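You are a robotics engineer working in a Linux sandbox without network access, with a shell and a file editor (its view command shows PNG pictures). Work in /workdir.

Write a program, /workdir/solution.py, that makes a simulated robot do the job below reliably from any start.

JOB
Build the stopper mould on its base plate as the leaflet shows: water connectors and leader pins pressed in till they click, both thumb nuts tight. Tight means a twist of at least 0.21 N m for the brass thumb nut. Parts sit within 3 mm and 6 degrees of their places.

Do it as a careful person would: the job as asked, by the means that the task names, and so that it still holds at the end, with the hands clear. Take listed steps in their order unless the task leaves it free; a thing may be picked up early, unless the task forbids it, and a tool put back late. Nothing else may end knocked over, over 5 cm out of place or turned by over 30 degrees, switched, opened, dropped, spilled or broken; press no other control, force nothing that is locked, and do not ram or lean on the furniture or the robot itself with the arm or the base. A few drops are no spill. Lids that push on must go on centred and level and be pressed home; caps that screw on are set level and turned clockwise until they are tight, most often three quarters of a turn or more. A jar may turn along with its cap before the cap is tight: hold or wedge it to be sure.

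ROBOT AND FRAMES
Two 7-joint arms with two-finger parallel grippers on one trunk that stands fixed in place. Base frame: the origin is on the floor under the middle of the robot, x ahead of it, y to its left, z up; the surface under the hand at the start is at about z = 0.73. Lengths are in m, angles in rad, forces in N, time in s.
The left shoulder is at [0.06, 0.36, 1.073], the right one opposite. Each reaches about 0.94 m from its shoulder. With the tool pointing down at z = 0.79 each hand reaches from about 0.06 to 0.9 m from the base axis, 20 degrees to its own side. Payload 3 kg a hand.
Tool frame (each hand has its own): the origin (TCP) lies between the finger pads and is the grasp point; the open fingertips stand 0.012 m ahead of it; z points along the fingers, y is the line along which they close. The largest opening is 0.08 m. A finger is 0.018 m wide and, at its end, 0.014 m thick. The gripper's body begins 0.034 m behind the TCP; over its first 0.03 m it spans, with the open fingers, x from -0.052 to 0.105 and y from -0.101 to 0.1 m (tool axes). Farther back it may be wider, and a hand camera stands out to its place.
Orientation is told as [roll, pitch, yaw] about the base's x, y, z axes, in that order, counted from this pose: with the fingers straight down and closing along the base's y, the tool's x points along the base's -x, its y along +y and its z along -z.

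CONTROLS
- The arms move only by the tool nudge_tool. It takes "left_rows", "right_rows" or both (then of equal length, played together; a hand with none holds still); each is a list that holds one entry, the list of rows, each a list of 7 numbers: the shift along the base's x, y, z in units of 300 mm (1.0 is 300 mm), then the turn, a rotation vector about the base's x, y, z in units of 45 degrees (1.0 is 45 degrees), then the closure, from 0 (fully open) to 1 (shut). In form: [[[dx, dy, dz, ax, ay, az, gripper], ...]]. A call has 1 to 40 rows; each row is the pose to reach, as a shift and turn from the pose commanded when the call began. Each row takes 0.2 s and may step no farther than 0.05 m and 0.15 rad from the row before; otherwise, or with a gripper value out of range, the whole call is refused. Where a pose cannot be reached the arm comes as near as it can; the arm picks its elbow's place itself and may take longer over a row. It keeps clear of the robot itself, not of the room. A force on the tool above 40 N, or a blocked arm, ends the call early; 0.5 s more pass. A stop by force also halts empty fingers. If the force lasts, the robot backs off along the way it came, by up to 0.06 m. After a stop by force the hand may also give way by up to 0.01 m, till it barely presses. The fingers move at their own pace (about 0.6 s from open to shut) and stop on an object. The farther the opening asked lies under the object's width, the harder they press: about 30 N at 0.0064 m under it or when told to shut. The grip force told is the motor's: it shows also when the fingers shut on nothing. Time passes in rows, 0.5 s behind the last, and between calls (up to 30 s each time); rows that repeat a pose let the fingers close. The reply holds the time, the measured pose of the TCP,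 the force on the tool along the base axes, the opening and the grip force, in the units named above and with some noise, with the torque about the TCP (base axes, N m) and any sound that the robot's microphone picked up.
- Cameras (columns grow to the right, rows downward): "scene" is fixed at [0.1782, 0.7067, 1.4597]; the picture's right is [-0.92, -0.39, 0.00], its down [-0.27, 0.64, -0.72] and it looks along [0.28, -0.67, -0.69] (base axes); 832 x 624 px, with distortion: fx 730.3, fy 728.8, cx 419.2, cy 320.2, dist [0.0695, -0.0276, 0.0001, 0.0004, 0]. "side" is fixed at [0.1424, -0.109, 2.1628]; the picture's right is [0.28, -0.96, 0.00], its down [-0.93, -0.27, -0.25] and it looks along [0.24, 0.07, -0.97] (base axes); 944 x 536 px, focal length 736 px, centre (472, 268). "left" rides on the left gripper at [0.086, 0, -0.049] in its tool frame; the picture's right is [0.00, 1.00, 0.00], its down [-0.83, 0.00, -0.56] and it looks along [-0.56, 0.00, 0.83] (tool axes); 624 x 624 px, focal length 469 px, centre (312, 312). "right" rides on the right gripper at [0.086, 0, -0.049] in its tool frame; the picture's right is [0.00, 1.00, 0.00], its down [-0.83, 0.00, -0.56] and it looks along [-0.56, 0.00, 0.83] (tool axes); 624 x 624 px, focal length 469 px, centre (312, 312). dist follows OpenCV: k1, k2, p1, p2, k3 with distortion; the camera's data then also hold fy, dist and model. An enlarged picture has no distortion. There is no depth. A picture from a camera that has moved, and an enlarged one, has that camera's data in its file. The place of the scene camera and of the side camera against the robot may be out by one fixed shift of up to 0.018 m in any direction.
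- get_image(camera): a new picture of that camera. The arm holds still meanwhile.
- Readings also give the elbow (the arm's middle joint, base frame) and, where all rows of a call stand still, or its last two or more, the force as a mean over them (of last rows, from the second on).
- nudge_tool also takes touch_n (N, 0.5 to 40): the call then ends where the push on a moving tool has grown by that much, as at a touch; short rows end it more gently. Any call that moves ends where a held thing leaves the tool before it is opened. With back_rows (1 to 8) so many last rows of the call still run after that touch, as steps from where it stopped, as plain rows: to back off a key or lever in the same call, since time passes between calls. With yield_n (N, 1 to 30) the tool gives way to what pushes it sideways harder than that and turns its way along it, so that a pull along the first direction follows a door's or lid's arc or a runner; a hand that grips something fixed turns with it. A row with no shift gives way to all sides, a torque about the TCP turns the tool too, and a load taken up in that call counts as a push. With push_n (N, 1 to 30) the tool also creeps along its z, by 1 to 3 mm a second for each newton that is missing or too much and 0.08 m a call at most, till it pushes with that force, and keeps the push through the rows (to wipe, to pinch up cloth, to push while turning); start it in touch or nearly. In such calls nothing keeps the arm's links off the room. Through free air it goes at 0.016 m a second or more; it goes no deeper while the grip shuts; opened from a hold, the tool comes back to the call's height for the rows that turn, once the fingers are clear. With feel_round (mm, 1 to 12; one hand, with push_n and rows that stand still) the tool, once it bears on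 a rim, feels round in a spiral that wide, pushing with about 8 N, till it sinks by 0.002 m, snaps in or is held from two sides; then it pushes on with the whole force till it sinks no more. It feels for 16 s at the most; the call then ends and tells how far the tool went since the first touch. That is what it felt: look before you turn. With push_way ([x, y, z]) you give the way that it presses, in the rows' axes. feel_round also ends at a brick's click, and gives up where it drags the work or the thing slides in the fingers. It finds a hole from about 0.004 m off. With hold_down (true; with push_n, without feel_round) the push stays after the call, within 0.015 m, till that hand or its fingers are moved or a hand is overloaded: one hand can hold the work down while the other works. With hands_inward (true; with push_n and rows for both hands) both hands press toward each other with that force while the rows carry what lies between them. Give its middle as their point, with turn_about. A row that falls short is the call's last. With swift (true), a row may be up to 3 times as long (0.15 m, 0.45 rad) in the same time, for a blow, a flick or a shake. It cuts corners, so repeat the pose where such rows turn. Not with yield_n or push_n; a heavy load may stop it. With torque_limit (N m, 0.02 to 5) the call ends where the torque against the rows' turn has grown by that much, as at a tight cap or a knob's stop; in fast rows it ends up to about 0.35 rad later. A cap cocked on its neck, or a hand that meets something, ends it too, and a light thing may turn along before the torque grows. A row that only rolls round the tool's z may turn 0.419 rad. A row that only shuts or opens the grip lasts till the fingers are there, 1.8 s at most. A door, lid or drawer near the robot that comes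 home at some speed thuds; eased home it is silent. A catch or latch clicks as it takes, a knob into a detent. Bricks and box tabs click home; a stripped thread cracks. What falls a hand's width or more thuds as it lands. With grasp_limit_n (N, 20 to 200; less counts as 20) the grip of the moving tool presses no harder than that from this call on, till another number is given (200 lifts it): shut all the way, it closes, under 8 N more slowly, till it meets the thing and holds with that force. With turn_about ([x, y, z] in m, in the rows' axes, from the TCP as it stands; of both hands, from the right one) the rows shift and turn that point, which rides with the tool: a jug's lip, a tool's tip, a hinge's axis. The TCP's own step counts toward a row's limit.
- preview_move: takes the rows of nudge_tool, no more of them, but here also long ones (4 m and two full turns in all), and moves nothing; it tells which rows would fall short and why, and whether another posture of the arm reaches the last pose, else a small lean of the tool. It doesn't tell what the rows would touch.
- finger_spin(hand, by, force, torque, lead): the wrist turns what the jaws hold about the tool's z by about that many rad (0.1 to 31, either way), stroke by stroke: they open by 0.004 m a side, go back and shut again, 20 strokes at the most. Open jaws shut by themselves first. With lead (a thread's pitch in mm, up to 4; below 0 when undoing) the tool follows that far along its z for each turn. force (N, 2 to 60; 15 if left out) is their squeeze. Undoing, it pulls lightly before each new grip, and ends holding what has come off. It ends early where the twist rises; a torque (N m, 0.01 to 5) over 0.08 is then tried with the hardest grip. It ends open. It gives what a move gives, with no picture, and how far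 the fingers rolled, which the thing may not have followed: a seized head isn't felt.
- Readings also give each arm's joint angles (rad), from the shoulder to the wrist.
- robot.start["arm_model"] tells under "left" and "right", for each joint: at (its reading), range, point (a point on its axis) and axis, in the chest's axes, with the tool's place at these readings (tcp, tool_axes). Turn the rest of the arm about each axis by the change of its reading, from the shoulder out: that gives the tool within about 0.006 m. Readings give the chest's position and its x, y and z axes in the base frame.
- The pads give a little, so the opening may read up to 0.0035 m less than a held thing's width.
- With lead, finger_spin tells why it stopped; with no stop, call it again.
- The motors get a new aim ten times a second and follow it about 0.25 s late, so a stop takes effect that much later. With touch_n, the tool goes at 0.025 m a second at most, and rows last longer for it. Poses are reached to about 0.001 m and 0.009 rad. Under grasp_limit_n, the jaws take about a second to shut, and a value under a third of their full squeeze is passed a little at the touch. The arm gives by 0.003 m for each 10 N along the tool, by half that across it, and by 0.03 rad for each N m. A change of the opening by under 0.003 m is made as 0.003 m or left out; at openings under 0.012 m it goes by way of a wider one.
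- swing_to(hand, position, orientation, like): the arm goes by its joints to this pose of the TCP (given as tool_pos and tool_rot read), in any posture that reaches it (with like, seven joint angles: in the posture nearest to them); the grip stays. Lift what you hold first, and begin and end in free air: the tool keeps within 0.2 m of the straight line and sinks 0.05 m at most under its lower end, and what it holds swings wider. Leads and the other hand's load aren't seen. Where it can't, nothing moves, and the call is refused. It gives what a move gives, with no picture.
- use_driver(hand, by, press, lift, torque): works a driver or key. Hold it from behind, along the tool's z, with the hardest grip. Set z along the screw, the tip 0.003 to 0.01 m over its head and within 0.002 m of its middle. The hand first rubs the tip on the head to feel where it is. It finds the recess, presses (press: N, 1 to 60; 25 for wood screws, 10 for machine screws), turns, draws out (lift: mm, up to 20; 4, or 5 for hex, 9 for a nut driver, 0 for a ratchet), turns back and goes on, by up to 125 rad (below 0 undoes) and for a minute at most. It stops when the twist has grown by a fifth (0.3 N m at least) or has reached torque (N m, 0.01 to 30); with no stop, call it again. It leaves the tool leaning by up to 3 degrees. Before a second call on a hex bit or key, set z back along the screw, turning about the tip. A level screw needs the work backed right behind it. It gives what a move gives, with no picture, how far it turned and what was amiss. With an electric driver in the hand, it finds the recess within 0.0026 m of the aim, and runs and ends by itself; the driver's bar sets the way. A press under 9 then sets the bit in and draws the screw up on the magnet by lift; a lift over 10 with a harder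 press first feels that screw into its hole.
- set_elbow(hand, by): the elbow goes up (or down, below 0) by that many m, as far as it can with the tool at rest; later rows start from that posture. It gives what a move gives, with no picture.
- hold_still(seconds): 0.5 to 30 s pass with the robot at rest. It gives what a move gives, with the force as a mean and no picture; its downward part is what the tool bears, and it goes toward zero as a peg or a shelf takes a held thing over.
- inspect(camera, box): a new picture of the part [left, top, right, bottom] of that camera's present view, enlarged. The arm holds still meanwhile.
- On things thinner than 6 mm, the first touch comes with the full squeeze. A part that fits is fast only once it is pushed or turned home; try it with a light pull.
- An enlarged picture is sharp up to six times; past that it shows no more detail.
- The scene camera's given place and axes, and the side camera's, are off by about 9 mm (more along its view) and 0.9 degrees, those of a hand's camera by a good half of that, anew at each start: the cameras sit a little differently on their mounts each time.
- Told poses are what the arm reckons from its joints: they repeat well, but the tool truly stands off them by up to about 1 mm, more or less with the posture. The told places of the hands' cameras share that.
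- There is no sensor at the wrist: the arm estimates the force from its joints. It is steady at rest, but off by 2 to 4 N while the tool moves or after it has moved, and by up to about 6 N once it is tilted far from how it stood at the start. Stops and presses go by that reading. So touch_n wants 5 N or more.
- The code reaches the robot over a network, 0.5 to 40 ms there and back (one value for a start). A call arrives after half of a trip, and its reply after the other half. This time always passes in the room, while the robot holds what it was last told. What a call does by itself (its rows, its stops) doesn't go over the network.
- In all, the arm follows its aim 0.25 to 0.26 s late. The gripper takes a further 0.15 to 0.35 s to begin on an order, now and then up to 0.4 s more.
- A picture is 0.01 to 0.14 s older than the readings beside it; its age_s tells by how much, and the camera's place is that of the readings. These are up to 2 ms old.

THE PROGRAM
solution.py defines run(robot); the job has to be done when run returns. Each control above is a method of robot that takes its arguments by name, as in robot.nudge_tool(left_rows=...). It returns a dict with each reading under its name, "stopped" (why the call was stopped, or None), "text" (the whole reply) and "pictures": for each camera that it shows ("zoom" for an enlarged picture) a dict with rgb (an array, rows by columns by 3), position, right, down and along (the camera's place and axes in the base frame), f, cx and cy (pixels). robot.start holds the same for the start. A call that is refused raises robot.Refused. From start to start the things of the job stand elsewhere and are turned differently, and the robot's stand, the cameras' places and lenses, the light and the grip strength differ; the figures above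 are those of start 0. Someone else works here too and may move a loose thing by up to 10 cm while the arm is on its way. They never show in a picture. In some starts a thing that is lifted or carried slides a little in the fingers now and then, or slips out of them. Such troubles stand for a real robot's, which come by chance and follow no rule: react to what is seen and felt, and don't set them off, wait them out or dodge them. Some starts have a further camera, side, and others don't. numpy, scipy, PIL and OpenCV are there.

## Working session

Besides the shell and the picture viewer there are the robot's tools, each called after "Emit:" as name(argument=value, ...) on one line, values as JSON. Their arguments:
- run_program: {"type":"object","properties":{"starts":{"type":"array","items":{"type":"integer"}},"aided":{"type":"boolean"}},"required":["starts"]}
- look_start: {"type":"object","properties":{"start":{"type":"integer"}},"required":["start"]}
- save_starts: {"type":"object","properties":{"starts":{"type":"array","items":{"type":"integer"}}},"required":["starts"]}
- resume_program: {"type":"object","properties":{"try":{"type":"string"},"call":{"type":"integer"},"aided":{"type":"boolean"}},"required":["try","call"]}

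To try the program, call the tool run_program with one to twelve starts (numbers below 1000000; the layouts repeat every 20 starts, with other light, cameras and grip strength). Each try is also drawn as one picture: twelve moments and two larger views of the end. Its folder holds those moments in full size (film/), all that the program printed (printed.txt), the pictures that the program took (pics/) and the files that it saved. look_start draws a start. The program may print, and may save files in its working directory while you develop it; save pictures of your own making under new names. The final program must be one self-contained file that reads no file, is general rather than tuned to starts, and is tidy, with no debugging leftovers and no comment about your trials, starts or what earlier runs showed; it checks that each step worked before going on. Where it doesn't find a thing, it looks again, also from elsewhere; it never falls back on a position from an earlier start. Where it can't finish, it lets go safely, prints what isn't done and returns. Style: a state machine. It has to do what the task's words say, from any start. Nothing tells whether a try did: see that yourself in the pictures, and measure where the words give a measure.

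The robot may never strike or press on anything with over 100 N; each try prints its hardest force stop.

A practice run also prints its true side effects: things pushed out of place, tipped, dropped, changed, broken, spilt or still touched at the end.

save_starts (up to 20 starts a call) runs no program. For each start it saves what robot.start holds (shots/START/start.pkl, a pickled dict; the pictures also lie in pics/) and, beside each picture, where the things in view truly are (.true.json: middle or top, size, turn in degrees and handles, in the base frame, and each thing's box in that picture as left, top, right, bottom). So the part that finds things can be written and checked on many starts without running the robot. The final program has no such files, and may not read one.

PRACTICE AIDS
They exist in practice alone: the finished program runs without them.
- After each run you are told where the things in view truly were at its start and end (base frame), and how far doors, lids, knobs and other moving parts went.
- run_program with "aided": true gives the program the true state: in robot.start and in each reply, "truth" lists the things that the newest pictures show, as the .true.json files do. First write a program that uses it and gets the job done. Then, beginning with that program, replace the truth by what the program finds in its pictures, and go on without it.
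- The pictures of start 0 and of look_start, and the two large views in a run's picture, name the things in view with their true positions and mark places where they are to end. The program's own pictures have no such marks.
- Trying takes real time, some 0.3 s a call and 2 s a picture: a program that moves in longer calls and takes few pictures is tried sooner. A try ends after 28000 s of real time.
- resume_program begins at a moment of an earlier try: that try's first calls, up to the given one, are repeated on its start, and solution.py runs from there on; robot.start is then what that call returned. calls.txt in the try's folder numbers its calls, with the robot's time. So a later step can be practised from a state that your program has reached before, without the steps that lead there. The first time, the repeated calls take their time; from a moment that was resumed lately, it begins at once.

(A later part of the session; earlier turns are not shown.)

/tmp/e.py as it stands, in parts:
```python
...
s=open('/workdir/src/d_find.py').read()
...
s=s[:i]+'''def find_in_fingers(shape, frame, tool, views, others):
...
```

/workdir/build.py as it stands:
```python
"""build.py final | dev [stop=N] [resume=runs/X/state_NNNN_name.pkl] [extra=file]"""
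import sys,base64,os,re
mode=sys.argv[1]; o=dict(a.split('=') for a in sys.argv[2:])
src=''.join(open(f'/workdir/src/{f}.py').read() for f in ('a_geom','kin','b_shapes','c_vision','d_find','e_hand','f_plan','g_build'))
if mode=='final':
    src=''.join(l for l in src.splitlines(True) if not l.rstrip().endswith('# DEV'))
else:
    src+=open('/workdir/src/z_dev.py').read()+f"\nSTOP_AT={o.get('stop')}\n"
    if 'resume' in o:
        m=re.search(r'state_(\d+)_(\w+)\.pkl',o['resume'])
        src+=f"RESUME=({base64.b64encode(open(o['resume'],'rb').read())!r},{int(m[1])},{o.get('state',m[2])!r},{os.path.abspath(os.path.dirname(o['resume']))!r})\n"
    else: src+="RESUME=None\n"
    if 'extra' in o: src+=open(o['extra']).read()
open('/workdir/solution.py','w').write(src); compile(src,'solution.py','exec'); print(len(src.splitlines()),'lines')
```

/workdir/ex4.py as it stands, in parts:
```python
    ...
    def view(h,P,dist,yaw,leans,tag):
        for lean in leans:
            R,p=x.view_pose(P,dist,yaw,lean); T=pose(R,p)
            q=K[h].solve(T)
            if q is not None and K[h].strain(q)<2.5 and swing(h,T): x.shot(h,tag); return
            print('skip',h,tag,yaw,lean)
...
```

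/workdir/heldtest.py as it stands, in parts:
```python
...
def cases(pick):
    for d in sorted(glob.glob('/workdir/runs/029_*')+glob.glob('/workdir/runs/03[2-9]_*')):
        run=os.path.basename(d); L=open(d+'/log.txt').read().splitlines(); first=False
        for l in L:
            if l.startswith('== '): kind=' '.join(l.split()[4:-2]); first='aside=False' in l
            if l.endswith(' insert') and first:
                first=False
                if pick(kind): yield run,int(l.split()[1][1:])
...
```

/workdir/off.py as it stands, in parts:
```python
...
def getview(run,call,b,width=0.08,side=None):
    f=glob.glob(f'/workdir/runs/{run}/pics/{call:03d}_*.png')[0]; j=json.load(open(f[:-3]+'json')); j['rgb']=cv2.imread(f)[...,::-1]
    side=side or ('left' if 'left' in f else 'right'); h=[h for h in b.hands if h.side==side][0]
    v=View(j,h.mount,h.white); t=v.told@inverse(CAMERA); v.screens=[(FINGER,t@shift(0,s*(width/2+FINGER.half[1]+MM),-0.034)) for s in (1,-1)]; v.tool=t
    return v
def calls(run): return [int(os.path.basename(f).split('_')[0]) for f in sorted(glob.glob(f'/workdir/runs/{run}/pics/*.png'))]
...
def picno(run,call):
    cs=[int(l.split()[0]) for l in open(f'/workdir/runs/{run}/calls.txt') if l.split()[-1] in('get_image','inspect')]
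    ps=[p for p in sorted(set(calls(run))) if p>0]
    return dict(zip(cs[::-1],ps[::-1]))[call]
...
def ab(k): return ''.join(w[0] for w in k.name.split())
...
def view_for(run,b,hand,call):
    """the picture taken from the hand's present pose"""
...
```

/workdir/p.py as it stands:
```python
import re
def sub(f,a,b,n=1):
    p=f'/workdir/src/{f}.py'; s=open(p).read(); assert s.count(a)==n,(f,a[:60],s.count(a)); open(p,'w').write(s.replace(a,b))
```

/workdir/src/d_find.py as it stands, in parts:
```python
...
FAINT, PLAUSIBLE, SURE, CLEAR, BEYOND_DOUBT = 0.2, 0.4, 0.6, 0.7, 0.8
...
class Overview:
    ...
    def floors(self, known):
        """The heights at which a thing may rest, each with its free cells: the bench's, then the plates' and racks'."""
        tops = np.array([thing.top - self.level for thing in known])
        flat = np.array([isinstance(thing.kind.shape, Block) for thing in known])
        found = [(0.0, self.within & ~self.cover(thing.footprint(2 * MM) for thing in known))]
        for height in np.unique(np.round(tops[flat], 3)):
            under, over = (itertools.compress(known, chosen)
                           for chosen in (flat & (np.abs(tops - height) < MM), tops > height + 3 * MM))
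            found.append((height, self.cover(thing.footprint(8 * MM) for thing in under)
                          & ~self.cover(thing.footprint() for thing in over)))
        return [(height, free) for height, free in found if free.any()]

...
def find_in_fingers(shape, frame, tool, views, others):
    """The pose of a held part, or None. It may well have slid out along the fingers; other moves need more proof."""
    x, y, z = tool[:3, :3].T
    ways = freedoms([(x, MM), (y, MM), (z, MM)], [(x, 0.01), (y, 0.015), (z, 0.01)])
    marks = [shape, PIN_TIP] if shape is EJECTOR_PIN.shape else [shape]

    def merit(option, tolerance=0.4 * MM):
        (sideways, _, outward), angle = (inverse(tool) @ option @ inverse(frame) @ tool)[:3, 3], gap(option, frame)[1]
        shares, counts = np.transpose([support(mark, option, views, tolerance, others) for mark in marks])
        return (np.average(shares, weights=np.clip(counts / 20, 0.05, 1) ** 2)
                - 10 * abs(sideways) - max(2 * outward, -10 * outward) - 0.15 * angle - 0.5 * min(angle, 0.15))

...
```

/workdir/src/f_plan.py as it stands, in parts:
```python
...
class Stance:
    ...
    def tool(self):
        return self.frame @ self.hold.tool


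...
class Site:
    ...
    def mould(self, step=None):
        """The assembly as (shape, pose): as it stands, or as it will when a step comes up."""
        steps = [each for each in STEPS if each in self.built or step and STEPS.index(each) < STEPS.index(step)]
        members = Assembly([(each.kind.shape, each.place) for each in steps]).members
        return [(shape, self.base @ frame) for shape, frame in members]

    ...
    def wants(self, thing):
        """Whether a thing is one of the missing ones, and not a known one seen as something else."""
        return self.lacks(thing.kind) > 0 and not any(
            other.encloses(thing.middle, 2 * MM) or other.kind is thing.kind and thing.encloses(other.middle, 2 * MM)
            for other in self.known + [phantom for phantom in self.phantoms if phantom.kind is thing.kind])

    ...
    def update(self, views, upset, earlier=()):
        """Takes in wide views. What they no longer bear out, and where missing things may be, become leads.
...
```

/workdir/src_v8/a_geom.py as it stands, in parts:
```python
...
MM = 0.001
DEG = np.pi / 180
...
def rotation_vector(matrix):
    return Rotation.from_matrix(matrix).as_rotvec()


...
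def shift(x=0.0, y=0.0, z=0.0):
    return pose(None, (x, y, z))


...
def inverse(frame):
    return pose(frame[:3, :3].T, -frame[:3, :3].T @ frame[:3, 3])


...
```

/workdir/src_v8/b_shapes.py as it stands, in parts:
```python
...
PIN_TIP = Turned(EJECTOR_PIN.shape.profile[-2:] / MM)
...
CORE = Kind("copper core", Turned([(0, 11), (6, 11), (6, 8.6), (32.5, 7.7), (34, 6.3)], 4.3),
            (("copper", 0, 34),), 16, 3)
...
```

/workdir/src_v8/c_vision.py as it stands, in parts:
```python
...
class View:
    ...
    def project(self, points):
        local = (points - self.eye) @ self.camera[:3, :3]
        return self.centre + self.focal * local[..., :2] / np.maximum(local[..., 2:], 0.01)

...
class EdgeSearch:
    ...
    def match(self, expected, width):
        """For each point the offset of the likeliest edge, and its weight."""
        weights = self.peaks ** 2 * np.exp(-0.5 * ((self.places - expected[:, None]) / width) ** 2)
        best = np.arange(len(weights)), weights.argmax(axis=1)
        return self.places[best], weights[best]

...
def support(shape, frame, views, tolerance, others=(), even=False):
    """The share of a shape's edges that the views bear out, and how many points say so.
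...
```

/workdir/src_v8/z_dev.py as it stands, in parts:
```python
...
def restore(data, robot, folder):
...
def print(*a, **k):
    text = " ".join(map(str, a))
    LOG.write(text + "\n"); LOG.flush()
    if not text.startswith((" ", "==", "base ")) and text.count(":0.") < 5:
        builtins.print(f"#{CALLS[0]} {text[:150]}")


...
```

```bash
cd /workdir && cat > /tmp/t3.py <<'EOF'
import sys
sys.argv=[sys.argv[0],sys.argv[1]]
__name__='x'
exec(open('/workdir/heldtest.py').read())
part=int(sys.argv[1])
C=list(cases(lambda k:k=='ejector pin'))[part::2]
for run,call in C:
    f=f'/workdir/runs/{run}/state_{call:04d}_insert.pkl'; b=restore(open(f,'rb').read(),None,os.path.dirname(f)); h=b.carrier
    v=view_for(run,b,h,call)
    if v is None: continue
    tall=[(s,fr) for s,fr in b.site.mould() if s.height>0.06]
    S=[support(PIN_TIP,h.tool@shift(z=dz)@b.held,[v],0.4*MM,tall) for dz in (0,-0.003,-0.006)]
    print(run,call,' '.join(f'{s:.2f}/{c}' for s,c in S),flush=True)
EOF
(time (python3 /tmp/t3.py 0 > /tmp/t3_0.txt 2>&1 & python3 /tmp/t3.py 1 > /tmp/t3_1.txt 2>&1; wait)) 2>&1 | tail -3; sort /tmp/t3_0.txt /tmp/t3_1.txt | awk '{printf "%s | ", $0; if (NR%3==0) print ""}' | sed 's/_start/_/g'
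```

```text
real	0m3.154s
user	0m5.243s
sys	0m0.813s
029_40 292 0.56/29 0.12/29 0.14/14 | 029_40 462 0.58/29 0.18/28 0.19/7 | 029_40 491 0.15/29 0.28/29 0.16/9 | 
029_41 287 0.33/7 0.00/0 0.00/0 | 029_41 304 0.05/7 0.00/0 0.00/0 | 029_41 321 0.34/7 0.00/0 0.00/0 | 
029_42 444 0.24/28 0.34/29 0.22/23 | 029_42 461 0.48/29 0.31/29 0.20/20 | 029_42 478 0.50/29 0.26/29 0.28/26 | 
029_43 243 0.00/5 0.00/0 0.00/0 | 029_43 260 0.00/0 0.00/0 0.00/0 | 029_43 277 0.08/3 0.00/0 0.00/0 | 
029_44 257 0.13/29 0.16/29 0.14/18 | 029_44 274 0.20/29 0.10/29 0.03/24 | 029_44 291 0.12/29 0.21/29 0.13/18 | 
029_46 209 0.48/29 0.24/26 0.11/5 | 029_46 226 0.30/28 0.33/25 0.17/6 | 029_46 293 0.35/29 0.35/29 0.26/12 | 
029_47 232 0.19/24 0.00/0 0.00/0 | 029_47 249 0.29/24 0.00/0 0.00/0 | 029_47 266 0.29/18 0.00/0 0.00/0 | 
029_48 259 0.52/29 0.34/29 0.28/24 | 029_48 276 0.65/29 0.26/29 0.22/18 | 029_48 293 0.32/29 0.20/29 0.06/18 | 
029_49 266 0.53/26 0.03/5 0.00/0 | 029_49 284 0.63/30 0.32/29 0.16/29 | 029_49 301 0.45/29 0.26/29 0.13/29 | 
029_50 245 0.54/29 0.14/29 0.02/29 | 029_50 262 0.37/29 0.13/29 0.05/29 | 029_50 279 0.51/29 0.08/29 0.12/29 | 
032_51 238 0.23/29 0.26/29 0.10/29 | 032_51 255 0.30/29 0.17/29 0.16/29 | 032_51 272 0.28/29 0.22/29 0.17/29 | 
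032_52 206 0.28/29 0.39/29 0.26/14 | 032_52 223 0.54/29 0.25/29 0.15/10 | 032_52 240 0.30/29 0.24/29 0.24/18 | 
032_53 226 0.41/29 0.13/9 0.00/0 | 032_53 243 0.27/29 0.10/10 0.00/0 | 032_53 260 0.47/29 0.10/10 0.00/0 | 
032_54 343 0.61/29 0.29/29 0.11/7 | 032_54 360 0.27/28 0.30/28 0.23/9 | 032_55 271 0.22/29 0.22/29 0.22/14 | 
032_55 288 0.34/29 0.30/29 0.35/18 | 032_55 317 0.24/29 0.19/29 0.24/18 | 032_56 245 0.23/29 0.21/28 0.13/7 | 
032_56 262 0.30/29 0.11/29 0.04/9 | 032_56 279 0.60/29 0.24/29 0.13/12 | 032_57 213 0.33/29 0.17/29 0.23/29 | 
032_57 230 0.51/29 0.32/29 0.23/29 | 032_57 247 0.61/29 0.17/29 0.10/29 | 032_58 301 0.74/29 0.16/29 0.12/29 | 
032_58 337 0.14/28 0.22/17 0.00/0 | 032_58 354 0.16/29 0.15/18 0.00/0 | 032_62 269 0.41/29 0.16/18 0.00/0 | 
032_62 286 0.22/29 0.19/23 0.00/0 | 032_62 303 0.29/29 0.13/18 0.00/0 | 033_1 286 0.23/29 0.20/29 0.22/29 | 
033_1 322 0.38/29 0.14/29 0.03/29 | 033_1 339 0.15/26 0.19/26 0.45/26 | 033_11 1139 0.71/29 0.24/29 0.00/7 | 
033_11 1297 0.19/28 0.16/7 0.00/0 | 033_11 321 0.32/26 0.11/5 0.00/0 | 033_11 438 0.37/29 0.05/9 0.00/0 | 
033_13 482 0.27/29 0.08/28 0.03/7 | 033_13 511 0.16/29 0.18/28 0.05/7 | 033_13 613 0.18/29 0.22/26 0.15/5 | 
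033_14 368 0.60/29 0.11/29 0.03/29 | 033_14 551 0.45/29 0.07/29 0.10/29 | 033_14 568 0.42/29 0.21/29 0.12/29 | 
033_17 262 0.25/30 0.20/30 0.27/29 | 033_17 279 0.20/29 0.27/28 0.31/28 | 033_17 296 0.31/30 0.20/30 0.27/29 | 
033_18 301 0.32/12 0.00/0 0.00/0 | 033_18 376 0.39/18 0.00/0 0.00/0 | 033_18 435 0.30/23 0.00/0 0.00/0 | 
033_3 281 0.42/29 0.25/29 0.21/29 | 033_3 298 0.65/29 0.31/29 0.23/29 | 033_3 315 0.66/29 0.20/29 0.18/29 | 
033_4 247 0.36/29 0.23/29 0.13/29 | 033_4 264 0.38/29 0.16/29 0.04/29 | 033_4 281 0.42/29 0.28/29 0.27/29 | 
033_5 343 0.00/0 0.00/0 0.00/0 | 033_5 360 0.00/0 0.00/0 0.00/0 | 033_5 412 0.13/29 0.13/24 0.00/0 | 
033_6 213 0.25/29 0.36/29 0.30/29 | 033_6 230 0.29/29 0.19/29 0.28/29 | 033_6 395 0.51/29 0.21/29 0.38/29 | 
033_6 450 0.32/29 0.26/29 0.29/29 | 033_6 783 0.46/29 0.26/29 0.30/29 | 033_6 851 0.17/29 0.25/29 0.21/29 | 
033_9 344 0.56/29 0.28/29 0.16/29 | 033_9 362 0.53/29 0.44/29 0.14/18 | 034_60 270 0.70/29 0.21/29 0.18/29 | 
034_60 287 0.27/29 0.24/29 0.19/29 | 034_60 331 0.45/29 0.18/29 0.32/29 | 034_63 232 0.67/30 0.28/29 0.19/29 | 
034_63 249 0.67/30 0.26/29 0.10/29 | 034_63 266 0.28/29 0.23/29 0.24/29 | 034_64 209 0.46/30 0.40/29 0.27/29 | 
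034_64 226 0.43/30 0.17/29 0.13/29 | 034_64 243 0.56/30 0.27/29 0.10/29 | 034_65 207 0.63/29 0.25/29 0.17/26 | 
034_65 224 0.64/29 0.25/29 0.20/24 | 034_65 241 0.65/29 0.36/29 0.15/24 | 034_66 290 0.31/29 0.20/18 0.00/0 | 
034_66 307 0.20/29 0.28/18 0.00/0 | 034_66 324 0.39/29 0.21/18 0.00/0 | 034_67 229 0.70/29 0.27/29 0.18/29 | 
034_67 246 0.29/29 0.30/29 0.29/29 | 034_67 263 0.36/29 0.22/29 0.01/29 | 034_68 329 0.31/30 0.19/29 0.14/29 | 
034_68 346 0.43/30 0.29/29 0.14/29 | 034_68 375 0.68/30 0.17/29 0.21/29 | 034_69 260 0.50/29 0.00/7 0.00/0 | 
034_69 278 0.57/29 0.38/29 0.28/29 | 034_69 295 0.40/29 0.25/29 0.30/29 | 034_70 213 0.39/29 0.25/29 0.17/29 | 
034_70 230 0.63/29 0.19/29 0.16/29 | 034_70 247 0.34/29 0.22/29 0.19/29 | 036_10 310 0.39/29 0.21/29 0.01/26 | 
036_10 354 0.38/29 0.22/29 0.14/26 | 036_10 371 0.31/29 0.16/29 0.21/29 | 036_16 240 0.42/29 0.24/29 0.15/29 | 
036_16 298 0.24/29 0.16/29 0.04/29 | 036_16 326 0.21/29 0.15/29 0.16/26 | 036_3 324 0.30/29 0.24/29 0.21/29 | 
036_3 418 0.41/29 0.18/29 0.25/29 | 036_3 436 0.48/29 0.25/29 0.21/29 | 036_5 246 0.00/0 0.00/0 0.00/0 | 
036_5 303 0.00/0 0.00/0 0.00/0 | 036_5 356 0.00/0 0.00/0 0.00/0 | 036_5 447 0.00/0 0.00/0 0.00/0 | 
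036_5 538 0.00/0 0.00/0 0.00/0 | 036_7 379 0.29/29 0.15/13 0.00/0 | 036_7 396 0.23/29 0.14/10 0.00/0 | 
036_7 413 0.45/29 0.20/14 0.00/0 | 036_8 313 0.32/29 0.22/29 0.14/29 | 036_8 373 0.63/29 0.23/29 0.18/29 | 
036_8 451 0.36/29 0.20/29 0.15/24 | 
```

```bash
cd /workdir && cat > /tmp/e2.py <<'EOF'
exec(open('/workdir/p.py').read())
sub('d_find','''        shares, counts = np.transpose([support(mark, option, views, tolerance, others) for mark in marks])
        return (np.average(shares, weights=np.clip(counts / 20, 0.05, 1) ** 2)
                - 10 * abs(sideways)''','''        shares, counts = np.transpose([support(mark, option, views, tolerance, others) for mark in marks])
        return (np.mean(shares + FAINT * np.maximum(1 - counts / 29, 0))
                - 10 * abs(sideways)''')
sub('d_find','''    """The pose of a held part, or None. It may well have slid out along the fingers; other moves need more proof."""''',
'''    """The pose of a held part, or None. It may well have slid out along the fingers; other moves need more proof.
    An end that is out of the picture counts as much as a chance match."""''')
EOF
python3 /tmp/e2.py
cat > /tmp/t4.py <<'EOF'
import sys
__name__='x'
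exec(open('/workdir/heldtest.py').read())
part=int(sys.argv[1])
pick=[l.split() for l in sorted(open('/tmp/t3_0.txt').read().splitlines()+open('/tmp/t3_1.txt').read().splitlines())]
pick=[(l[0],int(l[1])) for l in pick if int(l[3].split('/')[1])<15][part::2]
for run,call in pick:
    f=f'/workdir/runs/{run}/state_{call:04d}_insert.pkl'; b=restore(open(f,'rb').read(),None,os.path.dirname(f)); h=b.carrier
    v=view_for(run,b,h,call)
    tall=[(s,fr) for s,fr in b.site.mould() if s.height>0.06]; out=[]
    for dz in (0,0.004,0.011):
        r=find_in_fingers(b.thing.kind.shape,h.tool@shift(z=-dz)@b.held,h.tool,[v],tall)
        if r is None: out.append('None'); continue
        M=inverse(h.tool)@r@inverse(b.held); e=(inverse(h.tool)@r)[:3,3]-b.held[:3,3]
        out.append(f"{e[0]*1e3:5.1f} {e[2]*1e3:5.1f} {rotation_vector(M[:3,:3])[1]/DEG:5.1f}")
    print(run,call,ab(b.thing.kind),'|',' | '.join(out),flush=True)
EOF
(time (python3 /tmp/t4.py 0 > /tmp/t4_0.txt 2>&1 & python3 /tmp/t4.py 1 > /tmp/t4_1.txt 2>&1; wait)) 2>&1 | tail -3; sort /tmp/t4_0.txt /tmp/t4_1.txt | while read l; do k=$(echo "$l" | cut -d' ' -f1,2); echo "$l   OLD $(grep -h "^$k " /tmp/h0_old.txt /tmp/h1_old.txt | cut -d'|' -f2-)"; done
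```

```text
real	1m37.206s
user	3m3.546s
sys	0m0.387s
029_start41 287 ep |  -0.5   1.4  -0.3 |  -3.8   1.3  -0.4 |   0.0   0.0  -0.0   OLD   -0.5   1.4  -0.3 |  -0.5   1.4  -0.3 |  -0.5   1.4  -0.3
029_start41 304 ep |  -0.7   1.2  -0.2 |   0.4  -0.6   0.2 |   0.4  -0.6   0.2   OLD   -0.7   1.2  -0.2 |  -0.7   1.2  -0.2 |  -0.7   1.2  -0.2
029_start41 321 ep |  -0.7   2.5   3.7 |   0.9  -1.3  -0.7 |   0.6  -0.6   0.3   OLD   -0.7   1.4  -0.1 |   0.9  -1.3  -0.7 |  -0.7   1.4  -0.1
029_start43 243 ep |  -0.4  -0.1  -0.2 |   1.8  -3.2   0.7 |  -0.3 -11.1  -0.1   OLD   -1.4   1.5  -0.7 |  -1.7   2.1   0.4 |  -1.4   1.5  -0.7
029_start43 260 ep |   0.4  -0.1   0.2 |  -0.6  -4.1  -0.3 |   0.1 -11.1   0.1   OLD    0.4  -0.1   0.2 |  -0.6  -4.1  -0.3 |  -0.9   2.5  -0.4
029_start43 277 ep |  -0.8   1.4  -0.2 |  -0.8   1.4  -0.2 |  -0.8   1.4  -0.2   OLD   -0.8   1.4  -0.2 |  -0.8   1.4  -0.2 |  -0.8   1.4  -0.2
029_start47 232 ep |   0.1  -1.0   0.1 |   0.1  -1.0   0.1 |   0.1  -1.0   0.1   OLD    0.1  -1.0   0.1 |   0.1  -1.0   0.1 |   0.1  -1.0   0.1
029_start47 249 ep |   0.2  -0.5   0.2 |   0.2  -0.5   0.2 |   0.2  -0.5   0.2   OLD    0.2  -0.5   0.2 |   0.2  -0.5   0.2 |   0.2  -0.5   0.2
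029_start47 266 ep |   0.5  -0.5   0.3 |   0.5  -0.5   0.3 |   0.5  -0.5   0.3   OLD    0.5  -0.5   0.3 |   0.5  -0.5   0.3 |   0.5  -0.5   0.3
029_start49 266 ep |   0.2  -0.1   0.2 |   0.2  -0.1   0.2 |   0.2  -0.1   0.2   OLD    0.2  -0.1   0.2 |   0.2  -0.1   0.2 |   0.2  -0.1   0.2
032_start53 226 ep |   0.3  -0.1   0.3 |   0.3  -0.1   0.3 |   0.3  -0.1   0.3   OLD    0.3  -0.1   0.3 |   0.3  -0.1   0.3 |   0.3  -0.1   0.3
032_start53 243 ep |   0.1  -0.1   0.3 |   0.1  -0.1   0.3 |   0.1  -0.1   0.3   OLD    0.1  -0.1   0.3 |   0.1  -0.1   0.3 |   0.1  -0.1   0.3
032_start53 260 ep |   0.2  -0.1   0.3 |   0.3  -0.3   0.2 |   0.3  -0.3   0.2   OLD    0.2  -0.1   0.3 |   0.3  -0.3   0.2 |   0.3  -0.3   0.2
033_start11 1297 ep |  -0.3   0.7  -0.1 |  -0.4   0.9   0.0 |  -0.4   0.9   0.0   OLD   -0.3   0.7  -0.1 |  -0.4   0.9   0.0 |  -0.4   0.9   0.0
033_start11 321 ep |   0.8   0.2   0.4 |   0.7   0.4   0.5 |   0.7   0.4   0.5   OLD    0.8   0.2   0.4 |   0.7   0.4   0.5 |   0.7   0.4   0.5
033_start11 438 ep |   0.2   2.0   0.2 |   0.2   2.0   0.2 |   0.2   2.0   0.2   OLD    0.2   2.0   0.2 |   0.2   2.0   0.2 |   0.2   2.0   0.2
033_start18 301 ep |   0.1   0.2   0.1 |   0.1   0.2   0.1 |   0.1   0.2   0.1   OLD    0.1   0.2   0.1 |   0.1   0.2   0.1 |   0.1   0.2   0.1
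033_start18 376 ep |   0.3   0.2   0.2 |   0.2   0.4   0.4 |   0.2   0.4   0.4   OLD    0.3   0.2   0.2 |   0.2   0.4   0.4 |   0.2   0.4   0.4
033_start18 435 ep |   1.6   2.1   1.0 |   1.7   2.0   0.9 |   1.7   2.0   0.9   OLD    1.6   2.1   1.0 |   1.6   2.1   1.0 |   1.6   2.1   1.0
033_start5 343 ep |  -0.4  -0.2  -0.0 |  -1.4  -4.3  -0.4 |  -0.6 -10.8  -0.1   OLD   -0.4  -0.2  -0.0 |  -1.4  -4.3  -0.4 |  -2.6   3.1  -1.0
033_start5 360 ep |   0.5  -0.1   0.3 |   0.2  -4.2   0.1 |  -0.6 -11.0  -0.2   OLD    0.5  -0.1   0.3 |   0.2  -4.2   0.1 |  -0.6 -11.0  -0.2
034_start69 260 ep |  -0.0  -0.2   0.2 |   0.1  -0.4   0.0 |  -0.0  -0.2   0.2   OLD   -0.0  -0.2   0.2 |   0.1  -0.4   0.0 |  -0.0  -0.2   0.2
036_start5 246 ep |   0.3   0.1   0.2 |  -0.5  -4.2  -0.2 |   0.1 -11.0   0.1   OLD    0.3   0.1   0.2 |  -0.5  -4.2  -0.2 |   0.1 -11.0   0.1
036_start5 303 ep |   0.6   0.2   0.3 |  -0.3  -4.1  -0.0 |   0.6   0.2   0.3   OLD    0.6   0.2   0.3 |  -0.3  -4.1  -0.0 |  -0.3 -11.1  -0.0
036_start5 356 ep |   0.4   0.1   0.2 |  -0.4  -4.2  -0.1 |   0.4   0.1   0.2   OLD    0.4   0.1   0.2 |  -0.4  -4.2  -0.1 |  -0.2 -11.1  -0.0
036_start5 447 ep |  -0.2  -0.2  -0.1 |  -1.1  -4.5  -0.4 |  -0.1 -11.1  -0.0   OLD   -0.2  -0.2  -0.1 |  -1.1  -4.5  -0.4 |  -0.1 -11.1  -0.0
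036_start5 538 ep |  -0.2  -0.1  -0.1 |  -1.1  -4.3  -0.3 |  -0.2  -0.1  -0.1   OLD   -0.2  -0.1  -0.1 |  -3.3   4.7  -0.2 |  -0.4 -10.9  -0.1
036_start7 379 ep |  -0.0  -0.2   0.2 |  -0.0  -0.2   0.2 |  -0.0  -0.2   0.2   OLD   -0.0  -0.2   0.2 |  -0.0  -0.2   0.2 |  -0.0  -0.2   0.2
036_start7 396 ep |  -0.1  -0.2   0.1 |  -0.1  -0.2   0.1 |  -0.1  -0.2   0.1   OLD   -0.1  -0.2   0.1 |  -0.1  -0.2   0.1 |  -0.1  -0.2   0.1
036_start7 413 ep |   0.1  -0.3   0.1 |   0.1  -0.3   0.1 |   0.1  -0.3   0.1   OLD    0.1  -0.3   0.1 |   0.1  -0.3   0.1 |   0.1  -0.3   0.1
```

```bash
cd /workdir && grep -n -A14 "== #857" runs/036_start3/log.txt | cut -c1-170; sed -n 857,868p runs/036_start3/calls.txt | cut -c1-100; ls runs/036_start3/ | grep -E "08[4-9][0-9]" | tr '\n' ' '
```

```text
857 1519.3 s nudge_tool
858 1521.0 s nudge_tool
859 1523.7 s swing_to
860 1523.7 s get_image
861 1525.6 s swing_to
862 1525.6 s get_image
863 1527.7 s swing_to
864 1530.2 s nudge_tool
865 1533.2 s swing_to
866 1533.2 s get_image
867 1538.5 s swing_to
868 1538.5 s inspect
dev_0840_check.jpg dev_0844_take.jpg dev_0866_masks.jpg dev_0872_exam.jpg dev_0889_masks.jpg dev_0895_exam.jpg state_0840_choose.pkl state_0840_take.pkl state_0853_recover.pkl state_0857_check_pins.pkl state_0857_search.pkl state_0866_examine.pkl state_0872_search_wide.pkl state_0889_examine.pkl state_0895_survey.pkl 
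```

```bash
cd /workdir && grep -E "^(==|#)" runs/036_start3/log.txt | awk -F'#' '{split($2,a," "); if (a[1]+0>=840 && a[1]+0<=900) print}' | cut -c1-170; cat > /tmp/t5.py <<'EOF'
exec(open('/workdir/off.py').read())
np.set_printoptions(precision=1,suppress=True,linewidth=190)
run='036_start3'; f=f'/workdir/runs/{run}/state_0857_search.pkl'; b=restore(open(f,'rb').read(),None,os.path.dirname(f))
print(b.site.base[:3,3]*1e3,[ab(k) for k in b.site.missing])
ims=[]
for c in (860,862,866):
    n=picno(run,c); side='left' if glob.glob(f'/workdir/runs/{run}/pics/{n:03d}_left.png') else 'right'
    v=getview(run,n,b,0.08,side); p=v.project(b.site.base[:3,3]+Z*0.09).astype(int)
    im=cv2.copyMakeBorder(v.rgb[...,::-1],150,150,150,150,0)[p[1]:p[1]+300,p[0]:p[0]+300]; ims.append(cv2.resize(im,None,fx=1.5,fy=1.5) if im.shape[:2]==(300,300) else np.zeros((450,450,3),np.uint8))
cv2.imwrite('/workdir/v/m1.png',np.hstack(ims))
EOF
python3 /tmp/t5.py
```

```text
== #840 take 18 thumb nut left>left aside=False
[510.4  59.9 745.2] ['tn']
```

View /workdir/v/m1.png

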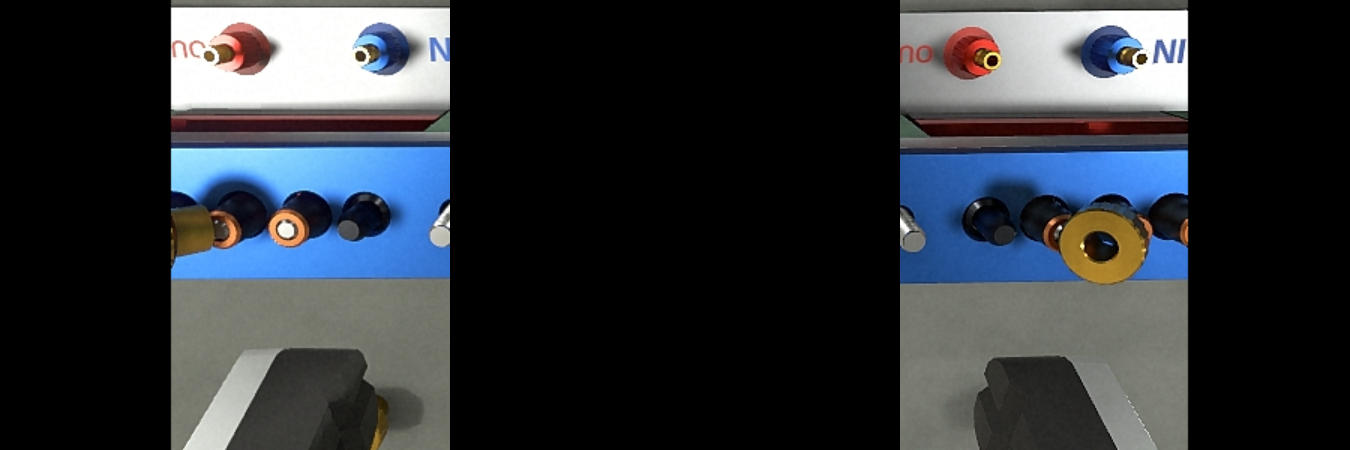

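```bash
cd /workdir && cat > /tmp/e3.py <<'EOF'
exec(open('/workdir/p.py').read())
sub('d_find','''        flat = np.array([isinstance(thing.kind.shape, Block) for thing in known])''','''        flat = np.array([isinstance(thing.kind.shape, Block) or thing.kind is CORE for thing in known])''')
sub('d_find','''each with its free cells: the bench's, then the plates' and racks'."""''','''each with its free cells: the bench, then plates, racks and cores."""''')
EOF
cp src/d_find.py /tmp/d_find_before3.py; python3 /tmp/e3.py; cat > /tmp/t6.py <<'EOF'
exec(open('/workdir/off.py').read())
np.set_printoptions(precision=1,suppress=True,linewidth=190)
run='036_start3'
for st,lo,hi in ((857,857,866),(872,872,889)):
    f=glob.glob(f'/workdir/runs/{run}/state_{st:04d}_search*.pkl')[0]; b=restore(open(f,'rb').read(),None,os.path.dirname(f))
    cs=[int(l.split()[0]) for l in open(f'/workdir/runs/{run}/calls.txt') if l.split()[-1]=='get_image' and lo<int(l.split()[0])<=hi]
    V=[];E=[]
    for c in cs:
        n=picno(run,c); side='left' if glob.glob(f'/workdir/runs/{run}/pics/{n:03d}_left.png') else 'right'
        v=getview(run,n,b,0.08,side); V.append(v); E.append(min(b.site.stations,key=lambda s:np.linalg.norm(s.view.eye-v.eye)).view)
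    b.site.leads=[]; t0=time.time(); b.site.update(V,True,E); print(st,round(time.time()-t0,1))
    for l in sorted(b.site.leads,key=lambda l:-l.score)[:6]: print('  ',ab(l.kind),round(l.score,2),l.middle*1e3,l.frame[:3,2],b.site.wants(l))
EOF
python3 /tmp/t6.py
```

```text
857 2.7
   tn 0.41 [505.   31.9 855.2] [0. 0. 1.] True
   tn 0.36 [501.1  31.4 855.2] [ 0. -0. -1.] True
   tn 0.31 [512.6  34.1 854.1] [-0.4 -0.8  0.3] True
   tn 0.24 [515.6  48.6 836.1] [0.9 0.3 0.3] False
   tn 0.22 [514.6  45.9 837.2] [0. 0. 1.] False
   tn 0.22 [510.5  44.9 837.2] [ 0. -0. -1.] False
872 4.9
   tn 0.41 [504.8  32.3 855.2] [0. 0. 1.] True
   tn 0.36 [501.   32.1 855.2] [ 0. -0. -1.] True
   tn 0.31 [505.4  36.7 854.1] [0.5 0.8 0.3] True
   tn 0.31 [513.9  48.  836.1] [0.6 0.7 0.3] False
   tn 0.27 [514.3  45.9 837.2] [0. 0. 1.] False
   tn 0.25 [539.4  81.8 782.1] [0.5 0.8 0.3] True
```

```bash
cd /workdir && rm -rf src_v9 && cp -r src src_v9 && python3 build.py final && python3 -m py_compile solution.py && wc -l solution.py && grep -n -E "DEV|dev_|checkpoint|open\(|pickle|truth" solution.py; sed -n 1,40p solution.py; python3 -m pyflakes solution.py 2>&1 | head
```

```text
2546 lines
2546 solution.py
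"""Builds the stopper mould on its base plate, following the leaflet.

Lengths are in metres unless a name or comment says mm; poses are 4 x 4 matrices.
"""
import contextlib
import copy
import functools
import itertools
from dataclasses import dataclass, replace

import cv2
import numpy as np
from scipy.optimize import least_squares
from scipy.spatial import cKDTree
from scipy.spatial.transform import Rotation

MM = 0.001
DEG = np.pi / 180
X, Y, Z = np.eye(3)


# ---------------------------------------------------------------- geometry

def rotation(vector):
    return cv2.Rodrigues(np.asarray(vector, float))[0]


def rotation_vector(matrix):
    return Rotation.from_matrix(matrix).as_rotvec()


def pose(turn=None, place=(0, 0, 0)):
    result = np.eye(4)
    if turn is not None:
        result[:3, :3] = turn
    result[:3, 3] = place
    return result


def shift(x=0.0, y=0.0, z=0.0):
python3.13: No module named pyflakes
```

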